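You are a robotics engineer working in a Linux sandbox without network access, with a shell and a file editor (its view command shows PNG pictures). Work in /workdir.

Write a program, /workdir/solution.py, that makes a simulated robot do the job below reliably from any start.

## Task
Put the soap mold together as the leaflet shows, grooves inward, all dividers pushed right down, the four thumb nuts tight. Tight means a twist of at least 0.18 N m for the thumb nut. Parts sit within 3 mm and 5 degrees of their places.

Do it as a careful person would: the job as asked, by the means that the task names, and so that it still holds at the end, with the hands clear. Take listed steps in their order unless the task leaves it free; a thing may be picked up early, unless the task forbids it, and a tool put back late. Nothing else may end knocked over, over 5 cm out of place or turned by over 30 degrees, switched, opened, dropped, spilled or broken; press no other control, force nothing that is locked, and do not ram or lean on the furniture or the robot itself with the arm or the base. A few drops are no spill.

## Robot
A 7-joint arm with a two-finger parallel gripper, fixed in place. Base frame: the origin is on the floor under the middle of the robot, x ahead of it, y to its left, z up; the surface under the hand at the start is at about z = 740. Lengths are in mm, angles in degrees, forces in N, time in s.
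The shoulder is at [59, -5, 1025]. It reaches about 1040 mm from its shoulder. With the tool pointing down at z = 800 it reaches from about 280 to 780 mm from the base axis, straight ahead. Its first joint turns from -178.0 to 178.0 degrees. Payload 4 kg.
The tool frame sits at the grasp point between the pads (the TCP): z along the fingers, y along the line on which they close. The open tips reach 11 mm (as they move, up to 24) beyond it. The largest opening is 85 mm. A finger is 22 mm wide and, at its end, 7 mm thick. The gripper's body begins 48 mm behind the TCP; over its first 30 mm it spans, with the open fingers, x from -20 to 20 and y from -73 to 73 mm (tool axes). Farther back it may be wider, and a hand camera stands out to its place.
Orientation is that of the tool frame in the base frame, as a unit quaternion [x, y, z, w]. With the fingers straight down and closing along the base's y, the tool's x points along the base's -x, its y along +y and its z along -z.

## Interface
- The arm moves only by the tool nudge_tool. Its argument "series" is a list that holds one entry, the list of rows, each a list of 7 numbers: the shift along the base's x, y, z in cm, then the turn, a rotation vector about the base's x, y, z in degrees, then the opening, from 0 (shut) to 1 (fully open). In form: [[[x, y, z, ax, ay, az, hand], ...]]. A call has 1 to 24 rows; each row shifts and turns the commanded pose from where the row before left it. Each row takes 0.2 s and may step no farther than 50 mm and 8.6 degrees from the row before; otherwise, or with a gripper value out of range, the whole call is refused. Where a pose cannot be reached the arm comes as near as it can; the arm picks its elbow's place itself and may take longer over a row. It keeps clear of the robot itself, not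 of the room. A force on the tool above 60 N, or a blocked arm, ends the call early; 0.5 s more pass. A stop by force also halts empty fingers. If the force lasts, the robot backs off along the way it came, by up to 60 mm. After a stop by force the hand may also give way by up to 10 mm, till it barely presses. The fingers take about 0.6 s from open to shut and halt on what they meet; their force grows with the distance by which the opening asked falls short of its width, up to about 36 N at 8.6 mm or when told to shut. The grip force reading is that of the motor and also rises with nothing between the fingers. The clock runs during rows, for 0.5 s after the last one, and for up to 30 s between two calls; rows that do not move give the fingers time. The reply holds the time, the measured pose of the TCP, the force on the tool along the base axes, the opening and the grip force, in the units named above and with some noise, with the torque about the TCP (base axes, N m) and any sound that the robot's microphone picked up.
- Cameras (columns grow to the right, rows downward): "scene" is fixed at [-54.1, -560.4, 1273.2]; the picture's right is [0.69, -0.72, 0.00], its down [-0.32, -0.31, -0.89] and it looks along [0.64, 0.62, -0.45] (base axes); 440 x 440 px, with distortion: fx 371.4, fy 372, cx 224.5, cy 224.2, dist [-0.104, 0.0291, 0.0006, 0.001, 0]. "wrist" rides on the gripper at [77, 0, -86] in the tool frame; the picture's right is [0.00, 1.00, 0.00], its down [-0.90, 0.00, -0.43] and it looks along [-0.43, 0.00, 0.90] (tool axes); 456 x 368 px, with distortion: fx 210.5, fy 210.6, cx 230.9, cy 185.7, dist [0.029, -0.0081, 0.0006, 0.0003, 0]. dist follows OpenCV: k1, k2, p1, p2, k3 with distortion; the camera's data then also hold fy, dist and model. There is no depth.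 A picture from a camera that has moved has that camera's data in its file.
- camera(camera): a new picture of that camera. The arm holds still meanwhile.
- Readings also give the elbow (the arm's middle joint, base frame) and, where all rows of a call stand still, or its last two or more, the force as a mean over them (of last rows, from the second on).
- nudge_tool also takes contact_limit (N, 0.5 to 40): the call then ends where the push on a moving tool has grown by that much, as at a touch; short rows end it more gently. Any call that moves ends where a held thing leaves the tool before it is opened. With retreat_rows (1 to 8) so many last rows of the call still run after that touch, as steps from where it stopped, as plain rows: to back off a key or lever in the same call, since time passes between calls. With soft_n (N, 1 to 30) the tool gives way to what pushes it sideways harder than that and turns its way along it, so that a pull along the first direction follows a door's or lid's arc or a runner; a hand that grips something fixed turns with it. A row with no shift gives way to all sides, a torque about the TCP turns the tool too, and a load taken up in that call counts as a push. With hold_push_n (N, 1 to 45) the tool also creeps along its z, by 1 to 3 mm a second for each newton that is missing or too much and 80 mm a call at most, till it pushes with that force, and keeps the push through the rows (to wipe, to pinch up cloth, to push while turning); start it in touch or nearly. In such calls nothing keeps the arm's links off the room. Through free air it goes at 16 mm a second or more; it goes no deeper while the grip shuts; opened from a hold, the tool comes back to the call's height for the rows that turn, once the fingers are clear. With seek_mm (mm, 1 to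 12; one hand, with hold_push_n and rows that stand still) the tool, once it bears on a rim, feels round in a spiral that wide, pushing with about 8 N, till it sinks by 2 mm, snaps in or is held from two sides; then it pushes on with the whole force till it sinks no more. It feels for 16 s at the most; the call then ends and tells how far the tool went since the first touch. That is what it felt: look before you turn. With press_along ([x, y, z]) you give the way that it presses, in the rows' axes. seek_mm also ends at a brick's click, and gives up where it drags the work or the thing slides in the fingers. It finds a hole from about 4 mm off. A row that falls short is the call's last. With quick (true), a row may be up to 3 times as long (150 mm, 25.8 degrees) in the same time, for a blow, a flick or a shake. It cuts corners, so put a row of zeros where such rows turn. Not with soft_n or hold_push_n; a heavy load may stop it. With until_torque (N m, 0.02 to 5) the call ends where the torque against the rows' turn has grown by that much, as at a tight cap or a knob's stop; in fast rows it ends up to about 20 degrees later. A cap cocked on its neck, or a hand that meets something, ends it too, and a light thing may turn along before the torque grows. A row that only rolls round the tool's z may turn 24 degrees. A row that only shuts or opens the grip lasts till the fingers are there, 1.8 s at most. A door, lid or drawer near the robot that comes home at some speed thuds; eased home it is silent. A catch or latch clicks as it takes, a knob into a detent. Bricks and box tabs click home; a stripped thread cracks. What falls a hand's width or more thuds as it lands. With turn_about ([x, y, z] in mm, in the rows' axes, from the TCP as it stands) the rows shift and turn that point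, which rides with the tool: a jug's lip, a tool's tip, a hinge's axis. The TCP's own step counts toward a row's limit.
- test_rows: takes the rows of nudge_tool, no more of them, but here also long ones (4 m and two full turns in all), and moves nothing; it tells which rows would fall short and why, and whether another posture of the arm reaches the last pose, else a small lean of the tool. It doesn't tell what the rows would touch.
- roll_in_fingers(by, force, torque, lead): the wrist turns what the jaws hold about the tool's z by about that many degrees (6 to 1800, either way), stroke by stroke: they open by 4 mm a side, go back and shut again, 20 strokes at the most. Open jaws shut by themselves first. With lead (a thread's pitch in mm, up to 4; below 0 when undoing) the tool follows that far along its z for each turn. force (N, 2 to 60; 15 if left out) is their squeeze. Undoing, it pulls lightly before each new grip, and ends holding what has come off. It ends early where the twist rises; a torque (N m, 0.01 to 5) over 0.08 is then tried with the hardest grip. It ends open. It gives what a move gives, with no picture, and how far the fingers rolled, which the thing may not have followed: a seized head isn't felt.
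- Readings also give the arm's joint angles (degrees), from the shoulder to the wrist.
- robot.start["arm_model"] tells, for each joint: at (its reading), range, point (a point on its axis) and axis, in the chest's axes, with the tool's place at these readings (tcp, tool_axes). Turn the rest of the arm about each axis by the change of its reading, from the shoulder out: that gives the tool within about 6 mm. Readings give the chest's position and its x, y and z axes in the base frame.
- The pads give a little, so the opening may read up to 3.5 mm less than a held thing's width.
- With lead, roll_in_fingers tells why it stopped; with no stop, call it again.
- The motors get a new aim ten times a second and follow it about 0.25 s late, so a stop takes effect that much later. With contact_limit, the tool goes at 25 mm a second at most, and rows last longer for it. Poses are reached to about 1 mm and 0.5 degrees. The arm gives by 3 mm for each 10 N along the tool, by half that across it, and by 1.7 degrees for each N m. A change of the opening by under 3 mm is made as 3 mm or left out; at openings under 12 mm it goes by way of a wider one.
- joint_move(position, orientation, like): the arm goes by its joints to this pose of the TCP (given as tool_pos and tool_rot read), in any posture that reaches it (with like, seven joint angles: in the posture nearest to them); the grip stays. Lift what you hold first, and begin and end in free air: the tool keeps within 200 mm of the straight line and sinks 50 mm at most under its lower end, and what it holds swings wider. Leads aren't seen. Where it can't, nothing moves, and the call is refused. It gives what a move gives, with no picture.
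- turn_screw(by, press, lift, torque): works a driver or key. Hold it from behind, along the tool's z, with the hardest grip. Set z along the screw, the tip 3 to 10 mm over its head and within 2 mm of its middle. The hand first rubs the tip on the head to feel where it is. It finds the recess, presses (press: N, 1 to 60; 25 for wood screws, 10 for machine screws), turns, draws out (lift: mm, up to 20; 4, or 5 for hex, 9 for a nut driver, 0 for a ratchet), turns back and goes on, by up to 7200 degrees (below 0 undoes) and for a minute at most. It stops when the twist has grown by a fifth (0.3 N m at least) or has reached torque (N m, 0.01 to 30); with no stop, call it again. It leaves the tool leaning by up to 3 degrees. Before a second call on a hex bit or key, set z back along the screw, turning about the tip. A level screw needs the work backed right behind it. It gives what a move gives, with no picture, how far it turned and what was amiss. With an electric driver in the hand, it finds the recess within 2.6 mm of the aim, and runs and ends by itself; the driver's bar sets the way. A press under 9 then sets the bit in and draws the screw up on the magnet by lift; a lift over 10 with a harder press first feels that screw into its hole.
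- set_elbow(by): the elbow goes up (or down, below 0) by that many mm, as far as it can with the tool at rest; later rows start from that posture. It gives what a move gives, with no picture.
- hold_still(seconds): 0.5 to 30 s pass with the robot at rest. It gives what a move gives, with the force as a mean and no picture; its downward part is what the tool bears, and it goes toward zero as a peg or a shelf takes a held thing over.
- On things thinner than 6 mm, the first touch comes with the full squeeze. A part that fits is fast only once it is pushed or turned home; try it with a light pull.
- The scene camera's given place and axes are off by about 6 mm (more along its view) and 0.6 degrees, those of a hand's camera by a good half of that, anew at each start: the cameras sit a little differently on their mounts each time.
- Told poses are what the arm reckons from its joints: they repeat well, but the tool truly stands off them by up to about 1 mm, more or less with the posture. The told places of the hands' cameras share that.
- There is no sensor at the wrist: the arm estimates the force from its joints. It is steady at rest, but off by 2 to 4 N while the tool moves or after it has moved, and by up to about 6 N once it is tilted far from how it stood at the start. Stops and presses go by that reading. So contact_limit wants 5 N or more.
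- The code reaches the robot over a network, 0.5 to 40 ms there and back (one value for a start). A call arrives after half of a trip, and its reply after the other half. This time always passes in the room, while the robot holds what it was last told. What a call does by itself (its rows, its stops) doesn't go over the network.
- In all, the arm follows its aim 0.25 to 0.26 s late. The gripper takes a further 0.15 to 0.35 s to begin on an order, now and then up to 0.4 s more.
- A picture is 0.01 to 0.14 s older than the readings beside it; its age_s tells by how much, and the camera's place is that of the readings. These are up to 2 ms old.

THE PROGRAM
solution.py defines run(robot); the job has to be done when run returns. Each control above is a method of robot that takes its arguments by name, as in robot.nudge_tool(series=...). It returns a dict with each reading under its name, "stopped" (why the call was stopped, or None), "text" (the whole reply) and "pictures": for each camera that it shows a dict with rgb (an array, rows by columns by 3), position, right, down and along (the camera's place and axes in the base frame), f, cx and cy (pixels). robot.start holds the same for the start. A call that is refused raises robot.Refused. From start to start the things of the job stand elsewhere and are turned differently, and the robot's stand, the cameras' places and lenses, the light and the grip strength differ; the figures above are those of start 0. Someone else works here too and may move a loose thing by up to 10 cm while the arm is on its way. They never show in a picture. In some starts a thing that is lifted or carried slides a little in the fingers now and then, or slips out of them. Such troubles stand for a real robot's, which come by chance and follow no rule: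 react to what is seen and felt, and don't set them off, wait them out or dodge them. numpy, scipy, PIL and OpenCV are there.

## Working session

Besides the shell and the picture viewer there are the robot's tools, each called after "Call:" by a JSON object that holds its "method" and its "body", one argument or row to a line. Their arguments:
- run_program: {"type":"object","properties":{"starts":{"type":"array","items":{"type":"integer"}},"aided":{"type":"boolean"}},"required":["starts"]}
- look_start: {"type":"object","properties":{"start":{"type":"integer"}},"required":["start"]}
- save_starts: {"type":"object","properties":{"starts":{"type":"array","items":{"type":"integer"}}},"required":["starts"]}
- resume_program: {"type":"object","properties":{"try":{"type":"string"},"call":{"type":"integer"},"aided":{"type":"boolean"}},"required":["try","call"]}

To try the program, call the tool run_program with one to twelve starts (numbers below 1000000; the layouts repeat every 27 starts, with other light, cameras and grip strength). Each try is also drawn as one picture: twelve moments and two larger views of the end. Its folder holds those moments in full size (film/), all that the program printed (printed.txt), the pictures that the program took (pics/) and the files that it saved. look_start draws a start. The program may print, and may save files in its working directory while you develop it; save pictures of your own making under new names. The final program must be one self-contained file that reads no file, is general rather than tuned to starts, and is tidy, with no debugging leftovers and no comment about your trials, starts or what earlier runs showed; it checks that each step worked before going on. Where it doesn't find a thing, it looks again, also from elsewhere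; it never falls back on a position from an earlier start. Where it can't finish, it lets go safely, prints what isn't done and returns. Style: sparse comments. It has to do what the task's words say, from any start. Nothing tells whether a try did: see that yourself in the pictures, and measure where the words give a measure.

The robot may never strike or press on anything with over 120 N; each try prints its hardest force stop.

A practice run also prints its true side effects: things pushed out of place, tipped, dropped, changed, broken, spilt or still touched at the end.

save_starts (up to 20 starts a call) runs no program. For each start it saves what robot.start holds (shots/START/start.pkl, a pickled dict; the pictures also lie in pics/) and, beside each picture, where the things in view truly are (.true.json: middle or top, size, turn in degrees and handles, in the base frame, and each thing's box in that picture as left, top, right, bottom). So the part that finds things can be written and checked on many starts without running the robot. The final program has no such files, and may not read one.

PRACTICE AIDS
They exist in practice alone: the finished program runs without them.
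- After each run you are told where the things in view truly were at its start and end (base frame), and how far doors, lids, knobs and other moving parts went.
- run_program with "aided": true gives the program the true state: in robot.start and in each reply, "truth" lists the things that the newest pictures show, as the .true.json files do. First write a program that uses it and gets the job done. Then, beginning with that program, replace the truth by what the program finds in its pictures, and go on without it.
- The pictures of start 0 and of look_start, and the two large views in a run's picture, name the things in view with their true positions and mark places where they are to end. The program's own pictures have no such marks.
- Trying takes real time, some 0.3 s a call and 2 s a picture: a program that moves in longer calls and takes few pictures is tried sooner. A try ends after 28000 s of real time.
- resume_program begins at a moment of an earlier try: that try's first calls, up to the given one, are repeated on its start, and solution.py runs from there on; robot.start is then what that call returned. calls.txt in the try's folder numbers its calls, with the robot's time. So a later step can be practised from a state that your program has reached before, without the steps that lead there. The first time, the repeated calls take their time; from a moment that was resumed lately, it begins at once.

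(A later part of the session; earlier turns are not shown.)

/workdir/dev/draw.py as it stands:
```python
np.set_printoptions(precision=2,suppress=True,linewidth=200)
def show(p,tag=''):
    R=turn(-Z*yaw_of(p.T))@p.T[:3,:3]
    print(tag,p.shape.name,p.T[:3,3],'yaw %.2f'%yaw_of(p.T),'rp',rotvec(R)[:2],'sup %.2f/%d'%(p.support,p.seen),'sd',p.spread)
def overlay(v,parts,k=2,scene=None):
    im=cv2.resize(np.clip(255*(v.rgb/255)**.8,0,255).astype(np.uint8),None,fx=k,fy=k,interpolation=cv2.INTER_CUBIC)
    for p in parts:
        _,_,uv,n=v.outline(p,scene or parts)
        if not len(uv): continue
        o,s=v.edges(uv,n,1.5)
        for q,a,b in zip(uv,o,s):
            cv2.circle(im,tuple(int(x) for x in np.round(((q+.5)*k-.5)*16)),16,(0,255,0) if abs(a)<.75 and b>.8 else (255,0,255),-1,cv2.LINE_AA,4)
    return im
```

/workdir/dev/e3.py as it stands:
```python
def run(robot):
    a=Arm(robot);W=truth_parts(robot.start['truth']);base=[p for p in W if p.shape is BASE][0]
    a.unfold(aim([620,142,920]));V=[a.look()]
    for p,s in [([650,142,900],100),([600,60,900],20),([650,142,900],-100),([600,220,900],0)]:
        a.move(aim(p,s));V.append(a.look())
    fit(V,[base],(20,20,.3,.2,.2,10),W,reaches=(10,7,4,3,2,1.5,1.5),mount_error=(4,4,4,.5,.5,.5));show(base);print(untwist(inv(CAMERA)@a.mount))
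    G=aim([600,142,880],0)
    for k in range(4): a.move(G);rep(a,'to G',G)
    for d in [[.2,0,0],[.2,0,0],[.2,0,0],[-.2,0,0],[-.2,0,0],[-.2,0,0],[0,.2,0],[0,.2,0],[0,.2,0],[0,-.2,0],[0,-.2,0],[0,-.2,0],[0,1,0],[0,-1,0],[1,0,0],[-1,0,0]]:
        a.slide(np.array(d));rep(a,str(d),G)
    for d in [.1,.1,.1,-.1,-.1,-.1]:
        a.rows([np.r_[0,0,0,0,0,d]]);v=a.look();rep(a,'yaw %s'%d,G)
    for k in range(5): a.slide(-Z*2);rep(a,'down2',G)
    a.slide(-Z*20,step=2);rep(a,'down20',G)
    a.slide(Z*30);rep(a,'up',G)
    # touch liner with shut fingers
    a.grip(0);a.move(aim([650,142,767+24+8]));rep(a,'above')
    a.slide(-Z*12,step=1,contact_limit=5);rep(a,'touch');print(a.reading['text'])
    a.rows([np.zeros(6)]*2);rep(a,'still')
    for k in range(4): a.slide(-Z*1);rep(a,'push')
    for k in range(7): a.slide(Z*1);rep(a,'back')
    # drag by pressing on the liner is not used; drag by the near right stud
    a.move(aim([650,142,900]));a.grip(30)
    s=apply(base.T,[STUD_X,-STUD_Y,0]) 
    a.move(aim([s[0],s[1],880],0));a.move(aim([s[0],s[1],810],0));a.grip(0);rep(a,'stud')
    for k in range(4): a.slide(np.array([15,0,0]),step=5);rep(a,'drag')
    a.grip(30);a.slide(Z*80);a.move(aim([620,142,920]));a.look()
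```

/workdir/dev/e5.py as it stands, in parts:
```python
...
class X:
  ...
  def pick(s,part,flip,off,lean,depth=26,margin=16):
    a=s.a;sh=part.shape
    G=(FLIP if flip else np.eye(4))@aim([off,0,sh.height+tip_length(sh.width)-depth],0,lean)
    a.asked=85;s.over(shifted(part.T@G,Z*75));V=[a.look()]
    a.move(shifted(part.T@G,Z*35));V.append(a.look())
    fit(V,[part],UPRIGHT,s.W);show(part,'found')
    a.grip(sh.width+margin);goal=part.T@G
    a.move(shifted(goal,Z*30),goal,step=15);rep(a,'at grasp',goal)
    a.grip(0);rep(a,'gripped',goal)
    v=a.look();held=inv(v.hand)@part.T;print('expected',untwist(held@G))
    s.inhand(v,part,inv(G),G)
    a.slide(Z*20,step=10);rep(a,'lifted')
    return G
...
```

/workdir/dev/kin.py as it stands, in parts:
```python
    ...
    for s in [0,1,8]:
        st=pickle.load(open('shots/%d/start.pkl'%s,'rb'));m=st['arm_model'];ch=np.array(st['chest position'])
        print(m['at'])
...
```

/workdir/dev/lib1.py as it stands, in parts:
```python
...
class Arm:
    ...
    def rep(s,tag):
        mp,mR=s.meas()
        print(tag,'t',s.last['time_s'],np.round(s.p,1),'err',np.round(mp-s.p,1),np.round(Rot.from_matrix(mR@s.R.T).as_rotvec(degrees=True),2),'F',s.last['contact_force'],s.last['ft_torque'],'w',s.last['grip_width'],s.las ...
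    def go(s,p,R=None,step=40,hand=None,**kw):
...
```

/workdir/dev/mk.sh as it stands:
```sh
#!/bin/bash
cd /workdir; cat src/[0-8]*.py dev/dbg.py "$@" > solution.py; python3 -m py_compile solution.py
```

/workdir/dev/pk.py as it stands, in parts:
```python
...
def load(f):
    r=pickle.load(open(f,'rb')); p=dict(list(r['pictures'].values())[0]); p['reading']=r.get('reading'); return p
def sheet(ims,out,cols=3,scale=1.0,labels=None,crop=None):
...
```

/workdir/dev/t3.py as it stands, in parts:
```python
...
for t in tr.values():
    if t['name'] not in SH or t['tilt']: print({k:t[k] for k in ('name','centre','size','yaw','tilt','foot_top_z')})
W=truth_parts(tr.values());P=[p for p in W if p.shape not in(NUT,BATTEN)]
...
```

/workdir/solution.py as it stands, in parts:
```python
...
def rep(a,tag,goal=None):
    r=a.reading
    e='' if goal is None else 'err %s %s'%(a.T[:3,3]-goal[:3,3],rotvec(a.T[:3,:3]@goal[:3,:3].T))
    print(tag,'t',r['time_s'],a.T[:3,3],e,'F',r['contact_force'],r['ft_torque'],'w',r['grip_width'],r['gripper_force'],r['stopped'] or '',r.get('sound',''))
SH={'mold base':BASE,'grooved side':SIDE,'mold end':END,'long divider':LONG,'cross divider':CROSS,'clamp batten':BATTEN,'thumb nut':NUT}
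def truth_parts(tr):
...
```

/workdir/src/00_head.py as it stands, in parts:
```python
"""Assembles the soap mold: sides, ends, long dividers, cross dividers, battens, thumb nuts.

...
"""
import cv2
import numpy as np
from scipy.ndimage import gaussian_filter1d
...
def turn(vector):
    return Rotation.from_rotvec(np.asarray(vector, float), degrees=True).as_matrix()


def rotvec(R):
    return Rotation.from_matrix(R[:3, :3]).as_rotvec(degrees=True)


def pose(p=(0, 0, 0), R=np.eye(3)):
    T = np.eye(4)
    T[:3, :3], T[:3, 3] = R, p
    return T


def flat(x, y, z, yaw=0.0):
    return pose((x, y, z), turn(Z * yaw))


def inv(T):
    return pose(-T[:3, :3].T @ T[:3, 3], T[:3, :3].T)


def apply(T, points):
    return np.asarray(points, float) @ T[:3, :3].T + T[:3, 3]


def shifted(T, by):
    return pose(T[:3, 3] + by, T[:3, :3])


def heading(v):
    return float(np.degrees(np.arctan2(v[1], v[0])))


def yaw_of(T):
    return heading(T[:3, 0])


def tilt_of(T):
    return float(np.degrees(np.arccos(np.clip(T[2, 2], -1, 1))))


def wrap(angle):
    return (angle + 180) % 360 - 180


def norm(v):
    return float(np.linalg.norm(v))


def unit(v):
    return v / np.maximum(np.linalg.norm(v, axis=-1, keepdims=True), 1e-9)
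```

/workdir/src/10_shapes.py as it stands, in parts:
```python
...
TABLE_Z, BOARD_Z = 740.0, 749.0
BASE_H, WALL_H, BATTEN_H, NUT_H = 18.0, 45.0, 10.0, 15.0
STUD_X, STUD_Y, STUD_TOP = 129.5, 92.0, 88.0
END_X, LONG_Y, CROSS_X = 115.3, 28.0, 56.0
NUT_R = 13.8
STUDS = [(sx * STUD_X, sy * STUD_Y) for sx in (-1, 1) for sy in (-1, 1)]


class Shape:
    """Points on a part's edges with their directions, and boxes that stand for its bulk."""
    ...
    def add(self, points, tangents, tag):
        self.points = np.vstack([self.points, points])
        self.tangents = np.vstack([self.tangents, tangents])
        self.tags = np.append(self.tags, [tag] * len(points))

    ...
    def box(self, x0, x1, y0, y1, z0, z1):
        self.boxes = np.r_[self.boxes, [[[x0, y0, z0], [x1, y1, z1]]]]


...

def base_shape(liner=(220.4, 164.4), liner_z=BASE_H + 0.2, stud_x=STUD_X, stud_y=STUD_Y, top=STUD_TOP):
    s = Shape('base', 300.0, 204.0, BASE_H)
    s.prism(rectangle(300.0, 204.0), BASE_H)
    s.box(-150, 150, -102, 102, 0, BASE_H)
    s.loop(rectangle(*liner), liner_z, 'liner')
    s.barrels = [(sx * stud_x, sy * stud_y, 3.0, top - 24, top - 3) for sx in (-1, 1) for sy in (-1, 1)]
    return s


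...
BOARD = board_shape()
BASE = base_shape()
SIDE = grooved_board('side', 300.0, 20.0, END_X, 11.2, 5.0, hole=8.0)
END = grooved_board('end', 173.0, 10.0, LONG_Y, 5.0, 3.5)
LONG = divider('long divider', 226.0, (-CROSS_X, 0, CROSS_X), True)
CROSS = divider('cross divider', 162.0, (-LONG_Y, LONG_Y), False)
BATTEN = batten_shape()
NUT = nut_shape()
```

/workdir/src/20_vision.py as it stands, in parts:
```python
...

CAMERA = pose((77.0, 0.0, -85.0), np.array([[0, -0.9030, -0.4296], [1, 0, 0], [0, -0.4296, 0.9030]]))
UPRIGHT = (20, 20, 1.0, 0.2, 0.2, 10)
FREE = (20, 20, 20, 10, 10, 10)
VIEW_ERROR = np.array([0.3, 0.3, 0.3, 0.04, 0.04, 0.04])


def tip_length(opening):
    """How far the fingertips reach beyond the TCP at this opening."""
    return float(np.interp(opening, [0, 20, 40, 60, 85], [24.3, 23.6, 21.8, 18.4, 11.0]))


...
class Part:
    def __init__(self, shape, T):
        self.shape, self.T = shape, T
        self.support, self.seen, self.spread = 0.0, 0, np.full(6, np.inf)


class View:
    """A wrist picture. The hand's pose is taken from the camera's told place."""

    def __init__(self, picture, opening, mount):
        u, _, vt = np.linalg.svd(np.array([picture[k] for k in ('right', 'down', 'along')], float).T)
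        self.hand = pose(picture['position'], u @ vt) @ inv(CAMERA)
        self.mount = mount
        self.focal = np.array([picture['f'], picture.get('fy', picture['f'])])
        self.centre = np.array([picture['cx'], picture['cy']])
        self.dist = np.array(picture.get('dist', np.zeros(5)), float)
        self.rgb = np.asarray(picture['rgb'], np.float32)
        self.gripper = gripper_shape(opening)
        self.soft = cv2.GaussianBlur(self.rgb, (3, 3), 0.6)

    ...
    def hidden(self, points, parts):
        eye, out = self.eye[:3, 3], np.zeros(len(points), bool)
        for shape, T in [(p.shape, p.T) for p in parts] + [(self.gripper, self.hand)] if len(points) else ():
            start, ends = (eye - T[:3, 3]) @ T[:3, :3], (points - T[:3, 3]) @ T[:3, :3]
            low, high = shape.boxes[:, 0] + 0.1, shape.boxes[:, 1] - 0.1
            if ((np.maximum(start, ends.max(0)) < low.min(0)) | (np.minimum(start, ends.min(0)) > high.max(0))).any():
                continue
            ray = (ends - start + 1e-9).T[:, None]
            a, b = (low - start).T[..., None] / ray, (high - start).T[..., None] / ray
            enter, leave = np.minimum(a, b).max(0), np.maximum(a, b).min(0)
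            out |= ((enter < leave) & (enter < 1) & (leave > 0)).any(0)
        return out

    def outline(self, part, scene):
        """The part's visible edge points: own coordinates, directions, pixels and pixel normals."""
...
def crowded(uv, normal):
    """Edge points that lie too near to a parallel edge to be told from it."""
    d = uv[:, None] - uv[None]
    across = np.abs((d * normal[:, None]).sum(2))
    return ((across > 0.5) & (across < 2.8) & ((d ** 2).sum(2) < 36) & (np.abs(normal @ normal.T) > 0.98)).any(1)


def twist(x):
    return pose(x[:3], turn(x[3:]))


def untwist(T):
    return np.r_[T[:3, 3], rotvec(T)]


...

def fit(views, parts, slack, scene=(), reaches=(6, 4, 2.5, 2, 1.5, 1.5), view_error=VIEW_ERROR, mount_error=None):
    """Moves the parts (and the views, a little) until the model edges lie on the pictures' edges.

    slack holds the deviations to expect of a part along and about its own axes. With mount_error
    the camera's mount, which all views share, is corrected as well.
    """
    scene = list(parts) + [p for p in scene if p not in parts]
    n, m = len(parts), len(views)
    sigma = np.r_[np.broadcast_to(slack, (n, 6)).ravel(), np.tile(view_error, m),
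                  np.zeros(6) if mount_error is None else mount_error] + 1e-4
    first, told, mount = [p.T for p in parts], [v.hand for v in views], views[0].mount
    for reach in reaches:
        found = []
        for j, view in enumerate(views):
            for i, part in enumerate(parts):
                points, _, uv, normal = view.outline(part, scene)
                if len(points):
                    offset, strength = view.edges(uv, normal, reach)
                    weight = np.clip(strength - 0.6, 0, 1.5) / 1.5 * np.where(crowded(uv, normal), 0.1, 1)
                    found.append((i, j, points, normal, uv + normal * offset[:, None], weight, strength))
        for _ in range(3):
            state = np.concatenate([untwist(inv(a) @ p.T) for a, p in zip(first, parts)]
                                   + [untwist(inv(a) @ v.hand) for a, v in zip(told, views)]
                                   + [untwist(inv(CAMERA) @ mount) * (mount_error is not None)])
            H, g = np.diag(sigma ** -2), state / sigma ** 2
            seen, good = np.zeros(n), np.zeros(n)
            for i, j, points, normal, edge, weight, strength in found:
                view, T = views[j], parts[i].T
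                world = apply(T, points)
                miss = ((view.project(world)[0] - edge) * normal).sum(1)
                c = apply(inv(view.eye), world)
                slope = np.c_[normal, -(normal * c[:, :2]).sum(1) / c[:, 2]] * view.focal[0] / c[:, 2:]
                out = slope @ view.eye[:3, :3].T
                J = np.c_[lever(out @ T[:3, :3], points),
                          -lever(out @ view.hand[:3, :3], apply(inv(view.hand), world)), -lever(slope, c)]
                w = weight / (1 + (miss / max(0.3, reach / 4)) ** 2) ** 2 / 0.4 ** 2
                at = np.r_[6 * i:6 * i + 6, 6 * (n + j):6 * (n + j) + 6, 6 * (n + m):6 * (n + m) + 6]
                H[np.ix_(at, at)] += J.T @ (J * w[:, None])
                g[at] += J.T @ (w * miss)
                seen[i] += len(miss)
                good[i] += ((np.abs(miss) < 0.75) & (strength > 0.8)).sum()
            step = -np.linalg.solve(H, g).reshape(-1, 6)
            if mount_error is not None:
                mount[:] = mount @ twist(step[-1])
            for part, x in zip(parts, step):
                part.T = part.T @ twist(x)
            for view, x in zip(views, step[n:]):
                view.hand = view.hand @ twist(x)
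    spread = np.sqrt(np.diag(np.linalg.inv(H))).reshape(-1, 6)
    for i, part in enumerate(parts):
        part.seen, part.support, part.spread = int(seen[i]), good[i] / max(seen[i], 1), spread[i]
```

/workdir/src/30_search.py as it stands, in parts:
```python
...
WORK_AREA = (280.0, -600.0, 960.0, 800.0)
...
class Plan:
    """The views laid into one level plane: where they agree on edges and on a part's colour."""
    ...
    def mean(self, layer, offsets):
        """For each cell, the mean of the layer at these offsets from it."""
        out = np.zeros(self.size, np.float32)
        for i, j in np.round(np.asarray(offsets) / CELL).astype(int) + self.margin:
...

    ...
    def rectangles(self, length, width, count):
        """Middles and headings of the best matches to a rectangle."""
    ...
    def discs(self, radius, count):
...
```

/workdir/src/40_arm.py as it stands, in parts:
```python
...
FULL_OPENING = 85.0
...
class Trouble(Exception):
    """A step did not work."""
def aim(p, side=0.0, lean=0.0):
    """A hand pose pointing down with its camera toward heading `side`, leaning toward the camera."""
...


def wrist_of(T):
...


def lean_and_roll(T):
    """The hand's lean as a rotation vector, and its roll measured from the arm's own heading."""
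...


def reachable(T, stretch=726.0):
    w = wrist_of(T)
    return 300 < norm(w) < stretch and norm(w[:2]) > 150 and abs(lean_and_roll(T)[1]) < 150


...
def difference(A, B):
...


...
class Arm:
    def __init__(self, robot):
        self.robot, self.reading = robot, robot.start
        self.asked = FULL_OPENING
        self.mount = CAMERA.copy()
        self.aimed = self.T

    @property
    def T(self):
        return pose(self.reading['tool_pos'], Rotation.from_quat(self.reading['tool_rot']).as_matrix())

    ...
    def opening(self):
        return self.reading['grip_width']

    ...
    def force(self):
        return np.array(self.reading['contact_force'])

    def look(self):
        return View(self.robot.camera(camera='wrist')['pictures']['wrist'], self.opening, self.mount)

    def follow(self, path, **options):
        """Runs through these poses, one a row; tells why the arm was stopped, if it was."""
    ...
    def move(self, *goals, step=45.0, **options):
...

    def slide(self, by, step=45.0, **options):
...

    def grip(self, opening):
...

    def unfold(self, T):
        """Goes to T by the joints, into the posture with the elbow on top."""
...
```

```bash
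cd /workdir && python3 - <<'E'
s=open('/workdir/src/20_vision.py').read()
s=s.replace('''CAMERA = pose((77.0, 0.0, -85.0), np.array([[0, -0.9030, -0.4296], [1, 0, 0], [0, -0.4296, 0.9030]]))
UPRIGHT = (20, 20, 1.0, 0.2, 0.2, 10)
FREE = (20, 20, 20, 10, 10, 10)
VIEW_ERROR = np.array([0.3, 0.3, 0.3, 0.04, 0.04, 0.04])
''','''VIEW_ERROR = np.array([0.3, 0.3, 0.3, 0.05, 0.05, 0.05])
FIXED = np.zeros(6)
''')
i=s.index("class View:");j=s.index("        self.focal")
s=s[:i]+'''class View:
    """A wrist picture, taken with the hand at `hand` and the camera at `mount` on the hand."""

    def __init__(self, picture, hand, opening, mount):
        self.hand, self.mount = hand, mount
'''+s[j:]
s=s.replace("    first, told, mount = [p.T for p in parts], [v.hand for v in views], views[0].mount\n","    first, told, mount = [p.T for p in parts], [v.hand for v in views], views[0].mount\n    told_mount = mount.copy()\n")
s=s.replace("[untwist(inv(CAMERA) @ mount) * (mount_error is not None)]","[untwist(inv(told_mount) @ mount)]")
s=s.replace("mount_error=None):","mount_error=FIXED):")
s=s.replace("""np.tile(view_error, m),
                  np.zeros(6) if mount_error is None else mount_error] + 1e-4""","np.tile(view_error, m), mount_error] + 1e-4")
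s=s.replace("            if mount_error is not None:\n                mount[:] = mount @ twist(step[-1])\n","            mount[:] = mount @ twist(step[-1])\n")
s=s.replace("points, _, uv, normal = view.outline(part, scene)","points, tangents, uv, normal = view.outline(part, scene)")
s=s.replace("""                    weight = np.clip(strength - 0.6, 0, 1.5) / 1.5 * np.where(crowded(uv, normal), 0.1, 1)
                    found.append((i, j, points, normal, uv + normal * offset[:, None], weight, strength))
""","""                    found.append((i, j, points, np.abs(tangents).argmax(1), normal, uv + normal * offset[:, None],
                                  np.where(crowded(uv, normal), 0.1, 1), strength))
""")
s=s.replace("seen, good = np.zeros(n), np.zeros(n)","seen, good = np.zeros((n, 3)), np.zeros((n, 3))")
s=s.replace("for i, j, points, normal, edge, weight, strength in found:","for i, j, points, axis, normal, edge, weight, strength in found:")
s=s.replace("w = weight / (1 + (miss / max(0.3, reach / 4)) ** 2) ** 2 / 0.4 ** 2","w = weight * np.clip(strength - 0.6, 0, 1.5) / (1 + (miss / max(0.3, reach / 4)) ** 2) ** 2 / 0.24")
s=s.replace("""                seen[i] += len(miss)
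                good[i] += ((np.abs(miss) < 0.75) & (strength > 0.8)).sum()
""","""                seen[i] += np.bincount(axis, weight, 3)
                good[i] += np.bincount(axis, weight * (np.abs(miss) < 0.75) * (strength > 0.8), 3)
""")
s=s.replace("""        part.seen, part.support, part.spread = int(seen[i]), good[i] / max(seen[i], 1), spread[i]
""","""        share = np.sqrt(seen[i]) + 1e-6
        part.seen, part.spread = int(seen[i].sum()), spread[i]
        part.support = float((good[i] / share).sum() / share.sum())
""")
open('/workdir/src/20_vision.py','w').write(s)

s=open('/workdir/src/40_arm.py').read()
s=s.replace("        self.mount = CAMERA.copy()\n        self.aimed = self.T\n","""        self.aimed = self.T
        picture = robot.start['pictures']['wrist']
        u, _, vt = np.linalg.svd(np.array([picture[k] for k in ('right', 'down', 'along')], float).T)
        self.mount = inv(self.T) @ pose(picture['position'], u @ vt)
""")
s=s.replace("['wrist'], self.opening, self.mount)","['wrist'], self.T, self.opening, self.mount)")
s=s.replace("return 300 < norm(w) < stretch and norm(w[:2]) > 150 and abs(lean_and_roll(T)[1]) < 150","return 255 < norm(w) < stretch and norm(w[:2]) > 150 and abs(lean_and_roll(T)[1]) < 160")
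open('/workdir/src/40_arm.py','w').write(s)
E
cat >> src/30_search.py <<'E'


HALF_TURN = flat(0, 0, 0, 180)
# rough height of the top of a loose part, and how loosely it may lie (mm and degrees)
RESTING = {SIDE: (792.0, (6, 6, 5, 2, 2, 3)), END: (793.0, (6, 6, 4, 1.5, 1.5, 3)),
           LONG: (794.0, (6, 3, 2, 1, 1, 3)), CROSS: (794.0, (6, 3, 2, 1, 1, 3)),
           BATTEN: (755.0, (8, 8, 6, 12, 4, 4)), NUT: (760.0, (5, 5, 6, 20, 20, 0))}


def around(point, reach):
    return (point[0] - reach, point[1] - reach, point[0] + reach, point[1] + reach)


def middle(part):
    return apply(part.T, (0, 0, part.shape.height / 2))


def gap(points, part):
    """Distances of these points from the part's bulk."""
    local, boxes = apply(inv(part.T), points)[..., None, :], part.shape.boxes
    return np.linalg.norm(np.maximum(np.maximum(boxes[:, 0] - local, local - boxes[:, 1]), 0), axis=-1).min(-1)


def overlap(a, b):
    spine = np.linspace((-0.45, 0, 0.5), (0.45, 0, 0.5), 15) * (a.shape.length, 0, a.shape.height)
    return (gap(apply(a.T, spine), b) < 0.25 * a.shape.width + 1).sum() > 1


def refine(part, views, scene, slack=None):
    """Fits a loose part, trying the ways round that a rough search can't tell apart."""
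    shape, starts = part.shape, [part.T]
    if shape in (SIDE, END):
        starts.append(part.T @ HALF_TURN)
    if shape is NUT:
        centre = np.r_[middle(part)[:2], BOARD_Z + 3]
        starts += [pose(centre, turn(Z * way) @ turn(Y * tilt)) @ flat(0, 0, -NUT_H / 2)
                   for tilt, count in ((30, 4), (-65, 2), (90, 2)) for way in np.arange(count) * 90]
    tries = []
    for T in starts:
        tries.append(Part(shape, T))
        fit(views, tries[-1:], RESTING[shape][1] if slack is None else slack, scene, (4, 2.5, 1.5, 1.5), FIXED)
        if shape is NUT and tries[0].support > 0.7:
            break
    best = max(tries, key=lambda p: p.support)
    if best.T[2, 2] < 0 and shape is NUT:
        best.T = best.T @ pose((0, 0, NUT_H), turn(X * 180))
    return best


def find(shape, views, area, scene, count):
    """The likeliest loose parts of this shape in the area, the best first. Nothing in scene is found."""
    z = RESTING[shape][0]
    plan = Plan(views, shape, z, area)
    guesses = plan.discs(NUT_R, count + 4) if shape is NUT else plan.rectangles(shape.length, shape.width, count + 3)
    found = []
    for rank, (x, y, yaw) in enumerate(guesses):
        part = Part(shape, flat(x, y, z - shape.height, yaw))
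        if not any(overlap(part, p) for p in scene):
            part = refine(part, views, scene + [p for p in found if not overlap(part, p)])
            part.merit = part.support - 0.02 * rank
            log('    cand', describe(part))  #DBG
            if part.support > 0.4 and part.seen > 25 and not any(overlap(part, p) for p in scene):
                rivals = [p for p in found if overlap(part, p)]
                if all(part.merit > p.merit for p in rivals):
                    found = [p for p in found if p not in rivals] + [part]
    return sorted(found, key=lambda p: -p.merit)[:count]


def merged(parts):
    """One rigid part, in the frame of the first, for parts that stand square to it."""
    whole = Shape('mold', 300.0, 204.0, STUD_TOP)
    for part in parts:
        T, s = inv(parts[0].T) @ part.T, part.shape
        whole.add(apply(T, s.points), s.tangents @ T[:3, :3].T, '')
        whole.barrels += [(*apply(T, (x, y, 0))[:2], r, z0 + T[2, 3], z1 + T[2, 3]) for x, y, r, z0, z1 in s.barrels]
        boxes = np.sort(apply(T, s.boxes), axis=1)
        whole.boxes = np.r_[whole.boxes, boxes + [[0.3], [-0.3]]]
    return Part(whole, parts[0].T)
E
cat > src/45_grasp.py <<'E'


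# ---------------------------------------------------------------- grasps and viewpoints

FINGER_HALF_WIDTH = 11.0
TRAVEL_Z = 900.0


def hand_bulk(opening):
    s, y, tip = Shape('hand', 0, 0, 0), opening / 2, tip_length(opening) - 1
    for side in (-1, 1):
        s.box(-11, 11, *sorted((side * y, side * (y + 7.5))), -50, tip)
        s.box(-11, 11, *sorted((side * y, side * (y + 16))), -50, tip - 16)
        s.box(-20, 20, *sorted((side * y, side * max(52, y + 31))), -80, tip - 38)
    s.box(-20, 20, -52, 52, -80, -48)
    s.box(-46, 46, -46, 46, -200, -78)
    s.box(46, 98, -30, 30, -125, -70)
    return s


def clearance(hand, opening, parts):
    """How near the hand comes to the table, the board and these parts (the board comes first)."""
    bulk = Part(hand_bulk(opening), hand)
    corners = apply(hand, [(b[i, 0], b[j, 1], b[1, 2]) for b in bulk.shape.boxes for i in (0, 1) for j in (0, 1)])
    near = [p for p in parts if gap(hand[:3, 3], p) < 130]
    return min([corners[:, 2].min() - TABLE_Z] + [gap(corners, p).min() for p in near]
               + [gap(apply(p.T, p.shape.points), bulk).min() for p in near])


def grasp(shape, offset, side, lean, depth, width=None):
    """The hand's pose in the part's frame, with the lowest fingertip corner `depth` under its top."""
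    a, tip = np.radians(lean), tip_length(shape.width if width is None else width) - 1
    z = shape.height - depth + tip * np.cos(a) + FINGER_HALF_WIDTH * abs(np.sin(a))
    back = np.tan(a) * (z - shape.height + depth / 2)
    return flat(0, 0, 0, side) @ aim((offset - back, 0, z), 0, lean)


def raised(T, z):
    """T lifted to z, and drawn toward the robot as far as the arm's reach demands."""
    T = shifted(T, Z * max(0.0, z - T[2, 3]))
    while norm(wrist_of(T)) > 724:
        T = shifted(T, -5 * unit(wrist_of(T) * [1, 1, 0]))
    return T


def vantage(point, eye_z, mount, leans=(25, 35, 15, 45, 5, 55, -5)):
    """A hand pose from which the camera, at height eye_z, sees the point clear of the fingers."""
    side = 0.6 * heading(point)
    for lean in leans:
        eye = np.r_[point[:2], eye_z] - (eye_z - point[2]) * np.tan(np.radians(lean - 14)) * (turn(Z * side) @ X)
        T = aim((0, 0, 0), side, lean)
        T = shifted(T, eye - T[:3, :3] @ mount[:3, 3])
        if reachable(T):
            return T
    if norm(point[:2]) > 500:
        return raised(aim(np.r_[point[:2], eye_z - 110], side, max(leans)), 0)
    return aim(np.r_[360 * unit(point[:2]), eye_z - 90], side)
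E
cat > src/50_job.py <<'E'


# ---------------------------------------------------------------- the job

class Seat:
    """Where a part belongs on the base, and how high over that its two tips start to enter."""

    def __init__(self, shape, x, y, z, yaw, rim, tip, lead=0.0):
        self.shape, self.T, self.rim, self.tip, self.lead = shape, flat(x, y, z, yaw), rim, tip, lead
        self.part = None


def seats():
    top = BASE_H + WALL_H
    return ([Seat(SIDE, 0, s * STUD_Y, BASE_H, 90 + 90 * s, STUD_TOP - BASE_H, STUD_X) for s in (-1, 1)]
            + [Seat(END, s * END_X, 0, BASE_H, 90 * s, WALL_H, END.length / 2, 1.2) for s in (-1, 1)]
            + [Seat(LONG, 0, s * LONG_Y, BASE_H, 0, WALL_H, LONG.length / 2, 1.0) for s in (1, -1)]
            + [Seat(CROSS, s * CROSS_X, 0, BASE_H, 90, WALL_H, CROSS.length / 2, 0.5) for s in (0, -1, 1)]
            + [Seat(BATTEN, s * STUD_X, 0, top, 90, STUD_TOP - top, STUD_Y) for s in (-1, 1)]
            + [Seat(NUT, x, y, top + BATTEN_H, 0, NUT_H, 0) for x, y in (STUDS[i] for i in (0, 3, 1, 2))])


RACK_SLOTS = {END: (-355, -310), LONG: (200, 238), CROSS: (276, 314, 352)}
# offsets (along the part, away from the blocked tip; across it) that are tried in turn
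FEELERS = [(0, 0), (0.3, 0.7), (0.3, -0.7), (0.9, 0), (0.9, 1.4), (0.9, -1.4), (1.6, 0.5), (1.6, -0.5),
           (-1.2, 0), (1.0, 2.1), (1.0, -2.1), (-1.2, 1.2), (-1.2, -1.2), (2.5, 0), (-2.2, 0)]


class Job:
    def __init__(self, robot):
        self.arm, self.seats = Arm(robot), seats()
        self.board = self.base = self.held = self.grip = None
        self.loose, self.views, self.surveys = [], [], 0

    @property
    def placed(self):
        return [s.part for s in self.seats if s.part]

    @property
    def scene(self):
        return [self.base] + self.placed + self.loose

    # ------------------------------------------------------------ moving and looking

    def go(self, T, z=TRAVEL_Z):
        """To T, over everything on the table."""
        here = self.arm.aimed
        near = norm((T - here)[:2, 3]) < 15 and norm(difference(here, T)[3:]) < 8
        path = [] if near else [raised(A, z) for A in (here, T) if A[2, 3] < z - 1]
        if self.arm.move(*path, T):
            raise Trouble('the arm was stopped on its way')

    def look_at(self, point, eye_z=1000.0):
        if self.held:
            self.go(vantage(point, eye_z + 70, self.arm.mount, (10, 0)))
        else:
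            self.arm.asked = FULL_OPENING
            self.go(vantage(point, eye_z, self.arm.mount))
        return self.look()

    def look(self):
        view = self.arm.look()
        if self.held:
            self.held.T = view.hand @ self.grip
            view.carried = [Part(self.held.shape, self.held.T)]
        keep_view(view)  #DBG
        return view

    def find_base(self):
        """Finds the base and corrects the camera's mount on it."""
        arm = self.arm
        arm.unfold(aim((500, 80, 1020), 0, 25))
        views = [self.look()]
        for y in (None, -150, 330):
            if y is not None:
                views.append(self.look_at(np.array([650, y, BOARD_Z]), 1120))
            bases = []
            for x, y, yaw in Plan(views, BASE, BOARD_Z + BASE_H, WORK_AREA).rectangles(*LINER, 3):
                bases.append(Part(BASE, flat(x, y, BOARD_Z, yaw - 180)))
                fit(views, bases[-1:], (10, 10, 6, 0.5, 0.5, 5), view_error=FIXED)
                log('    cand', describe(bases[-1]))  #DBG
            self.base = max(bases, key=lambda p: p.support, default=None)
            if self.base and self.base.support > 0.5:
                break
        else:
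            raise Trouble('the base is not in sight')
        centre = self.base.T[:3, 3] * [1, 1, 0]
        self.base.T = flat(*centre[:2], BOARD_Z, yaw_of(self.base.T))
        for offset, side, lean in (((-30, -50, 895), 100, 0), ((-100, 0, 900), 0, 30), ((-30, 50, 895), -100, 0),
                                   ((-40, 0, 885), 0, 0)):
            self.go(raised(aim(centre + offset, side, lean), 0), 880)
            views.append(self.look())
        before = arm.mount.copy()  #DBG
        fit(views, [self.base], (20, 20, 0.2, 0.05, 0.05, 10), reaches=(10, 7, 4, 3, 2, 1.5, 1.5),
            mount_error=(4, 4, 4, 0.5, 0.5, 0.5))
        log('base', describe(self.base), 'mount', untwist(inv(before) @ arm.mount))  #DBG
        if self.base.support < 0.55:
            raise Trouble('the base could not be measured')
        self.base.T = flat(*self.base.T[:3, 3], yaw_of(self.base.T))
        self.views = views

    def survey(self):
        """Looks over the whole table, each time from other places, for the parts that are still loose."""
        anchor = self.board.T if self.board else flat(*apply(self.base.T, (0, -35, 0))[:2], TABLE_Z, -90)
        dx, dy = ((0, 0), (45, 60), (-45, -50), (0, 120))[self.surveys % 4]
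        views = self.views if not self.surveys else []
        self.surveys += 1
        for x, y in ((215, 0), (390, 30), (110, -135), (-110, -135), (-235, -40), (-400, 30), (-260, 70)):
            views.append(self.look_at(apply(anchor, (x + dx, y + dy, 30)), 1040))
        self.loose = []
        for shape in (SIDE, END, LONG, CROSS, BATTEN, NUT):
            count = sum(s.shape is shape and not s.part for s in self.seats)
            if count:
                self.loose += find(shape, views, WORK_AREA, self.scene, count)
        for p in self.loose:  #DBG
            log('  loose', describe(p))  #DBG
        self.board = self.board or self.board_under_racks()

    def board_under_racks(self):
        racked = [p for p in self.loose if p.shape in RACK_SLOTS]
        if not racked:
            return None
        boards = [flat(*p.T[:2, 3], TABLE_Z, wrap(2 * yaw_of(p.T)) / 2 - 90) @ flat(-slot, 0, 0)
                  for p in racked for slot in RACK_SLOTS[p.shape]]

        def misfit(T):
            return sum(min(20, *(norm(apply(T, (x, 0, 0))[:2] - p.T[:2, 3]) for x in RACK_SLOTS[p.shape]))
                       for p in racked)
        return Part(BOARD, min(boards, key=misfit))

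    def shift_mold(self, T):
        change = flat(*T[:3, 3], yaw_of(T)) @ inv(self.base.T)
        for part in [self.base] + self.placed:
            part.T = change @ part.T

    def track_mold(self, views, reaches=(4, 2.5, 1.5, 1.5), start=None):
        """Corrects the mold's pose as a whole; tells whether the views bear it out."""
        mold = merged([self.base] + self.placed)
        if start is not None:
            mold.T = start
        fit(views, [mold], (5, 5, 0.5, 0.05, 0.05, 2), self.loose, reaches, VIEW_ERROR * (len(views) > 1))
        log('  track', describe(mold), 'moved', untwist(inv(self.base.T) @ mold.T))  #DBG
        if mold.support > 0.5:
            self.shift_mold(mold.T)
        return mold.support > 0.5

    def search_mold(self, views):
        """Finds the mold anew, by its liner or by the top of a side."""
        area, starts = around(self.base.T[:2, 3], 240), []
        if self.seats[0].part:
            for x, y, yaw in Plan(views, SIDE, BOARD_Z + BASE_H + WALL_H, area).rectangles(SIDE.length, SIDE.width, 4):
                starts += [flat(x, y, BOARD_Z, yaw - 180) @ flat(0, s * STUD_Y, 0) for s in (-1, 1)]
        for x, y, yaw in Plan(views, BASE, BOARD_Z + BASE_H, area).rectangles(*LINER, 2):
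            starts.append(flat(x, y, BOARD_Z, yaw - 180))
        molds = []
        for T in starts:
            molds.append(Part(merged([self.base] + self.placed).shape, T))
            fit(views, molds[-1:], (10, 10, 0.5, 0.05, 0.05, 4), reaches=(6, 4, 2.5, 1.5), view_error=FIXED)
            log('    cand', describe(molds[-1]))  #DBG
        return bool(molds) and self.track_mold(views, start=max(molds, key=lambda p: p.support).T)

    def check_mold(self):
        """Measures the mold and each part in it."""
        for spread, eye_z in ((60, 1000), (130, 1060), (30, 1120)):
            views = [self.look_at(apply(self.base.T, (x, -10, 60)), eye_z)
                     for x in sorted((-spread, spread), key=lambda x: norm(
                         apply(self.base.T, (x, 0, 0)) - self.arm.aimed[:3, 3]))]
            if self.track_mold(views):
                break
            if self.search_mold(views):
                views = [self.look_at(apply(self.base.T, (x, -10, 60))) for x in (-60, 60)]
                if self.track_mold(views):
                    break
        else:
            raise Trouble('the mold is not in sight')
        fit(views, [self.base] + self.placed, [(1, 1, 0.1, 0, 0, 0.3)] + [(1.5, 1, 1, 0.7, 0.4, 0.5)] * len(self.placed),
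            self.loose, (2.5, 2, 1.5, 1.5))
        for seat in self.seats:  #DBG
            if seat.part:  #DBG
                log('   rel %-14s' % seat.shape.name, self.offset(seat), 'sup %.2f/%d' % (seat.part.support, seat.part.seen))  #DBG

    def offset(self, seat):
        x = untwist(inv(self.base.T @ seat.T) @ seat.part.T)
        return x if abs(x[5]) < 90 else untwist(inv(self.base.T @ seat.T) @ seat.part.T @ HALF_TURN)

    def inspect(self, part):
        """Measures a loose part from close by; it may have been moved."""
        self.loose.remove(part)
        along, across = part.T[:3, 0] * [1, 1, 0] * 0.15 * part.shape.length, part.T[:3, 1] * [1, 1, 0] * 35
        if part.shape is NUT:
            along, across = X * 15, Y * 50
        points = sorted((middle(part) + s * (along + across) for s in (-1, 1)),
                        key=lambda p: norm(p - self.arm.aimed[:3, 3]))
        views = [self.look_at(p, 985) for p in points]
        near = refine(part, views, self.scene)
        log('  near', describe(near))  #DBG
        if near.support < 0.75:
            others = [p for p in find(part.shape, views, around(middle(part), 130), self.scene, 1)
                      if p.support > near.support + 0.05]
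            near = others[0] if others else near
        if near.support < 0.5 or any(overlap(near, p) for p in self.scene):
            raise Trouble(f'the {part.shape.name} is not where it was')
        self.loose.append(near)
        if norm(middle(near) - middle(part)) > 40:
            return self.inspect(near)
        self.level(near, views)
        return near, views

    def level(self, part, views):
        """Measures a part that stands squarely on the board or the table with that known."""
        floor = BOARD_Z if part.T[2, 3] > (BOARD_Z + TABLE_Z) / 2 else TABLE_Z
        steep = {NUT: 7, BATTEN: 1.5}.get(part.shape, 2)
        part.square = tilt_of(part.T) < steep and abs(part.T[2, 3] - floor) < 3
        if part.square:
            part.T = flat(*middle(part)[:2], floor, yaw_of(part.T))
        fit(views, [part], self.slack(part), self.scene, (2.5, 1.5, 1.5))
        log('  level', describe(part), part.square)  #DBG

    @staticmethod
    def slack(part):
        return (4, 4, 0.3, 0.05, 0.05, 2 * (part.shape is not NUT)) if part.square else RESTING[part.shape][1]

    # ------------------------------------------------------------ picking

    def obstacles(self, but=None):
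        return [p for p in [self.board] + self.scene if p and p is not but]

    def plan_grasp(self, part, goals):
        """The best grasp of this part that also serves at one of the goals: grasp, opening, goal."""
        shape, options = part.shape, []
        offsets = {SIDE: (35, 0, -35), BATTEN: (0, -30, 30, -60, 60)}.get(shape, (0,))
        depths = (8.5, 7, 5.5, 4) if shape is BATTEN else (26, 20)
        leans = (0, 10, 20, -10) if shape is CROSS else (0, 10, 20, 30, 40, 50, -10, -20)
        for side, lean, offset, depth, goal in product((0, 180), leans, offsets, depths, goals):
            G = grasp(shape, offset, side, lean, depth)
            ends = [part.T @ G, goal @ G]
            if all(reachable(shifted(T, Z * z)) for T in ends for z in (0, 45)) and reachable(shifted(ends[1], Z * 80)):
                cost = (abs(lean) * (1 if lean > 0 else 2) + 0.3 * abs(offset - offsets[0]) + 8 * (depths[0] - depth)
                        + sum(0.1 * abs(lean_and_roll(T)[1]) + max(0, norm(wrist_of(T)) - 705) for T in ends))
                options.append((cost, G, goal))
        for _, G, goal in sorted(options, key=lambda o: o[0]):
            for opening in (shape.width + 16, shape.width + 9):
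                if clearance(part.T @ G, opening, self.obstacles(part)) > 0.7:
                    return G, opening, goal
        return None

    def pick(self, part, views, G, opening):
        arm, shape = self.arm, part.shape
        arm.asked = max(opening, 50)
        self.go(shifted(part.T @ G, Z * 45))
        view, again = self.look(), Part(shape, part.T)
        fit([view], [again], (2, 2, 0.5, 0.2, 0.2, 0.5), [p for p in self.scene if p is not part], (4, 2.5, 1.5), FIXED)
        log('  above', describe(again))  #DBG
        if again.support < 0.5:
            raise Trouble(f'the {shape.name} is not where it was')
        fit(views + [view], [part], self.slack(part), self.scene, (3, 2, 1.5))
        part.T = arm.T @ inv(view.hand) @ part.T
        log('  found', describe(part))  #DBG
        arm.grip(opening)
        goal = part.T @ G
        if arm.move(shifted(goal, Z * 36), goal, step=12, contact_limit=12):
            raise Trouble(f'the fingers met something beside the {shape.name}')
        rep(arm, '  at grasp', goal)  #DBG
        arm.grip(0)
        rep(arm, '  gripped', goal)  #DBG
        if abs(arm.opening - shape.width + 1) > 3.2:
            raise Trouble(f'the fingers missed the {shape.name}')
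        x = untwist(G @ inv(arm.T) @ part.T) * (1, 0, 1, 0, 1, 0) if shape is not NUT else None
        self.loose.remove(part)
        self.held, self.grip = part, inv(G) @ twist(x) if shape is not NUT else inv(arm.T) @ part.T
        self.measure_grip(self.look(), (0.4, 1, 0.2, 0.05, 0.1, 0.5 * (shape is not NUT)), adopt=True)
        arm.slide(Z * 45, step=15)

    def measure_grip(self, view, slack, adopt=False):
        """How the held part has shifted in the fingers."""
        part = Part(self.held.shape, view.hand @ self.grip)
        carried, view.carried = view.carried, []
        fit([view], [part], slack, reaches=(2.5, 1.5, 1.5) if adopt else (6, 4, 2.5, 1.5, 1.5), view_error=FIXED)
        view.carried = carried
        shift = untwist(inv(view.hand @ self.grip) @ part.T)
        log('  grip', 'adopt' if adopt else 'loose', shift, 'sup %.2f/%d' % (part.support, part.seen))  #DBG
        if adopt:
            self.grip = inv(view.hand) @ part.T
        return shift, part.support

    def release(self, rise=50):
        arm, part = self.arm, self.held
        arm.slide(Z * max(0.0, arm.T[2, 3] - arm.aimed[2, 3] - 1))
        part.T = arm.T @ self.grip
        arm.grip(arm.opening + 12)
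        self.held = self.grip = None
        arm.move(raised(arm.aimed, arm.aimed[2, 3] + rise), step=20)
        return part

    # ------------------------------------------------------------ seating

    def aim_of(self, seat, like):
        """The seat's pose, taken from the parts that it engages, and turned the way of `like`."""
        T = self.base.T @ seat.T
        holders = {END: (SIDE, [(s * END_X, 5, 0) for s in (-1, 1)]), LONG: (END, [(s * LONG_Y, 1.5, 0) for s in (-1, 1)]),
                   CROSS: (LONG, [(s * CROSS_X, 0, 0) for s in (-1, 0, 1)])}
        if seat.shape in holders:
            shape, marks = holders[seat.shape]
            a, b = (min(apply(p.T, np.add(marks, Z * 0.8 * WALL_H)), key=lambda w: norm(w - T[:3, 3]))
                    for p in self.placed if p.shape is shape)
            skew = wrap(2 * (heading(b - a) - yaw_of(T))) / 2
            T = flat(*(a + b)[:2] / 2, T[2, 3], yaw_of(T) + skew * (0.3 if seat.shape is CROSS else 1))
        if seat.shape is SIDE:
            T = T @ flat(0, -0.3, 0)
        return T if T[:3, 0] @ like[:3, 0] > 0 else T @ HALF_TURN

    def hover(self, seat, goal, height):
        """Brings the held part over its seat and measures both; gives the seat's pose."""
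        for _ in range(3):
            goal = self.aim_of(seat, goal)
            T = shifted(goal, Z * (seat.rim + height)) @ inv(self.grip)
            self.go(T, max(TRAVEL_Z, T[2, 3] - seat.rim - height - seat.T[2, 3] + STUD_TOP + 14))
            rep(self.arm, '  hover', T)  #DBG
            if self.arm.opening < self.held.shape.width - 3.5:
                raise Trouble(f'the {self.held.shape.name} slipped out of the fingers')
            view = self.look()
            self.measure_grip(view, (4, 1, 4, 0.1, 4, 0.5))
            if self.track_mold([view], (6, 4, 2.5, 1.5, 1.5)):
                return self.aim_of(seat, goal)
            self.check_mold()
        raise Trouble('the mold keeps moving')

    def lags(self, tip):
        """How much higher than commanded the held part's two tips are."""
        tips = apply(self.grip, [(tip, 0, 0), (-tip, 0, 0)])
        return (apply(self.arm.T, tips) - apply(self.arm.aimed, tips))[:, 2]

    def insert(self, seat, goal):
        arm, tip = self.arm, seat.tip
        goal = self.aim_of(seat, goal)
        goal = self.hover(seat, goal, 12)

        def hand(along, across, heights):
            slope = np.degrees(np.array([0, heights[1] - heights[0], across[0] - across[1]]) / (2 * tip))
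            return goal @ pose((along, np.mean(across), np.mean(heights)), turn(slope)) @ inv(self.grip)

        across, heights = np.zeros(2), np.full(2, seat.rim + 3.0)
        first = 0 if (goal @ inv(self.grip))[:3, 0] @ goal[:3, 0] > 0 else 1
        for i in (first, 1 - first):
            for back, aside in FEELERS:
                along, across[i] = (seat.lead + back) * (2 * i - 1), aside
                path = []
                for heights[i] in seat.rim + np.array([1.5, 1.5, -0.8, -3.2]):
                    path.append(hand(along, across, heights))
                arm.follow(path)
                lag = self.lags(tip)
                log('   tip', i, (back, aside), 'lag', lag, 'F', arm.force, 'lat', untwist(inv(arm.aimed @ self.grip) @ arm.T @ self.grip)[[0, 1, 5]])  #DBG
                if lag[i] < 1.5:
                    break
            else:
                self.look()  #DBG
                raise Trouble(f'the {seat.shape.name} does not go in')
        for back, aside in FEELERS:
            level = (arm.T @ self.grip)[2, 3] - goal[2, 3]
            path = [hand(back, across + aside, (level + 2,) * 2)] * 2 if back or aside else []
            arm.follow(path + [hand(back, across + aside, (min(level, seat.rim - 3),) * 2)])
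            stop = arm.move(hand(back, across + aside, (-4, -4)), step=3, contact_limit=9)
            level = (arm.T @ self.grip)[2, 3] - goal[2, 3]
            log('   sink', (back, aside), 'level %.1f' % level, 'lag', self.lags(tip), 'F', arm.force, stop or '', arm.reading.get('sound', ''))  #DBG
            if level < 1.5:
                break
        else:
            self.look()  #DBG
            raise Trouble(f'the {seat.shape.name} does not go down')
        arm.move(shifted(arm.T, -Z * 7), step=3)
        log('   press', 'level %.1f' % ((arm.T @ self.grip)[2, 3] - goal[2, 3]), 'lag', self.lags(tip), 'F', arm.force)  #DBG
        seat.part = self.release()
        seat.part.T = goal

    # ------------------------------------------------------------ making room and reach

    def free_spot(self, near, keep_clear=()):
        """A level place on the board with room for a nut and the fingers."""
        spots = apply(self.board.T, [(x, y, BOARD_Z - TABLE_Z) for x in range(-410, 411, 10) for y in range(-140, 141, 10)])
        parts = self.obstacles() + list(keep_clear)
        room = np.min([gap(spots + Z * 12, p) if p is not self.board else
                       gap(spots + Z * 500, Part(BOARD, p.T)) for p in parts], axis=0)
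        rails = Part(Shape('rails', 0, 0, 0), self.board.T)
        rails.shape.boxes = BOARD.boxes[1:]
        room = np.minimum(room, gap(spots + Z * 5, rails) + 10)
        cost = np.linalg.norm(spots - near, axis=1) + 40 * np.maximum(0, 48 - room)
        for spot in spots[np.argsort(cost)]:
            if all(reachable(aim(spot + Z * z), 700) for z in (25, 150)):
                return spot
        raise Trouble('there is no free place on the board')

    def plan_nut_grasp(self, nut):
        """A straight-down grasp of a nut: grasp and opening."""
        centre, options = middle(nut), []
        ways = (0, 180) if not nut.square else range(-90, 91, 15)
        way = yaw_of(self.board.T) + 90 if nut.square else heading(nut.T[:3, 2])
        for turned, opening, lowest in product(ways, (42, 37), (0, 2, 4, 6)):
            floor = nut.T[2, 3] + 3.5 if nut.square else BOARD_Z - 1
            T = aim((*centre[:2], floor + lowest + tip_length(2 * NUT_R) - 1), way + turned)
            if reachable(T) and reachable(shifted(T, Z * 45)):
                options.append((0.1 * abs(lean_and_roll(T)[1] if not nut.square else turned) + 3 * lowest - opening, T, opening))
        for _, T, opening in sorted(options, key=lambda o: o[0]):
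            if clearance(T, opening, self.obstacles(nut)) > 1.5:
                return inv(nut.T) @ T, opening
        raise Trouble('a nut cannot be reached')

    def set_aside(self, nut, views, keep_clear=()):
        """Lays a nut flat on a free place."""
        arm = self.arm
        G, opening = self.plan_nut_grasp(nut)
        self.pick(nut, views, G, opening)
        lean = 50 if tilt_of(nut.T) > 52 else 0
        spot = self.free_spot(nut.T[:3, 3] + X * 150 * (lean > 0), keep_clear)
        T = aim(spot, yaw_of(self.board.T) + 90, lean)
        lowest = min(apply(T @ self.grip, NUT.points)[:, 2].min(),
                     apply(T, [(x, 0, tip_length(arm.opening)) for x in (-11, 11)])[:, 2].min() - 1)
        T = shifted(T, np.r_[(spot - apply(T @ self.grip, Z * NUT_H / 2))[:2], BOARD_Z + 0.7 - lowest])
        self.go(shifted(T, Z * 20))
        arm.move(T, step=8, contact_limit=8)
        rep(arm, '  set down', T)  #DBG
        self.release(30)
        nut.T = flat(*spot)
        self.loose.append(nut)

    def pull_needed(self):
        """How far the mold has to come toward the robot for the hand to stand upright over every stud."""
        for pull in range(0, 250, 2):
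            hands = [aim(apply(self.base.T, (x, y - pull, STUD_TOP + 40))) for x, y in STUDS]
            if all(norm(wrist_of(T)) < (724 if pull == 0 else 719) for T in hands):
                return pull
        raise Trouble('the mold stands out of reach')

    def bring_near(self):
        pull, arm = self.pull_needed(), self.arm
        if not pull:
            return
        swept = Part(BASE, self.base.T @ flat(0, -pull, 0))
        log('pull', pull)  #DBG
        for _ in range(8):
            nuts = [p for p in self.loose if p.shape is NUT and gap(middle(p), swept) < NUT_R + 14]
            if not nuts:
                break
            self.set_aside(*self.inspect(nuts[0]), [swept])
        self.check_mold()
        side = self.seats[0].part
        T = min((side.T @ grasp(SIDE, CROSS_X / 2, way, 0, 22) for way in (0, 180)), key=lambda T: abs(lean_and_roll(T)[1]))
        arm.asked = SIDE.width + 18
        self.go(shifted(T, Z * 40))
        if arm.move(T, step=12, contact_limit=12):
            raise Trouble('the fingers met something beside the near side')
        arm.grip(0)
        start = arm.T
        arm.slide(-self.base.T[:3, 1] * (pull + 1), step=6)
        rep(arm, '  pulled', arm.aimed)  #DBG
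        self.shift_mold(shifted(self.base.T, (arm.T - start)[:3, 3] * [1, 1, 0]))
        arm.move(arm.T)
        arm.grip(SIDE.width + 18)
        arm.slide(Z * 50, step=20)
        self.check_mold()

    # ------------------------------------------------------------ steps

    def next_loose(self, seat):
        for _ in range(3):
            parts = [p for p in self.loose if p.shape is seat.shape]
            if parts and self.board:
                goal = self.base.T @ seat.T
                wrong_way = [(p.shape is END and p.T[:3, 0] @ goal[:3, 0] < 0) for p in parts]
                return min(zip(parts, wrong_way), key=lambda o: norm(o[0].T[:3, 3] - goal[:3, 3]) + 1000 * o[1])[0]
            self.survey()
        raise Trouble(f'no {seat.shape.name} is in sight')

    def fill(self, seat):
        if self.seats[0].part:
            self.bring_near()
        part, views = self.inspect(self.next_loose(seat))
        if seat.shape is NUT:
            return self.fill_nut(seat, part, views)
        goal = self.base.T @ seat.T
        plan = self.plan_grasp(part, [goal] if seat.shape in (SIDE, END) else [goal, goal @ HALF_TURN])
        if not plan:
            raise Trouble(f'the {seat.shape.name} cannot be reached')
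        G, opening, goal = plan
        log('  plan', untwist(G @ inv(aim((0, 0, 0)))), opening)  #DBG
        self.pick(part, views, G, opening)
        self.insert(seat, goal)
        self.check_mold()

    def fill_nut(self, seat, nut, views):
        arm = self.arm
        for _ in range(3):
            if nut.square:
                break
            self.set_aside(nut, views)
            nut, views = self.inspect(nut)
        G, opening = self.plan_nut_grasp(nut)
        self.pick(nut, views, G, opening)
        self.grip = inv(aim((0, 0, 0))) @ pose(apply(aim((0, 0, 0)), self.grip[:3, 3]))
        goal = self.hover(seat, flat(0, 0, 0, 0), 28)
        goal = flat(*goal[:3, 3], heading(goal[:3, 3]))
        T = goal @ inv(self.grip)
        arm.move(shifted(T, Z * (NUT_H + 3)), step=10)
        rep(arm, '  over stud', arm.aimed)  #DBG
        log('  nut z', (arm.T @ self.grip)[2, 3] - goal[2, 3], 'call', arm.robot.calls)  #DBG
        for _ in range(4):
            arm.slide(-Z * 2, step=1)
            rep(arm, '  nut down', arm.aimed)  #DBG
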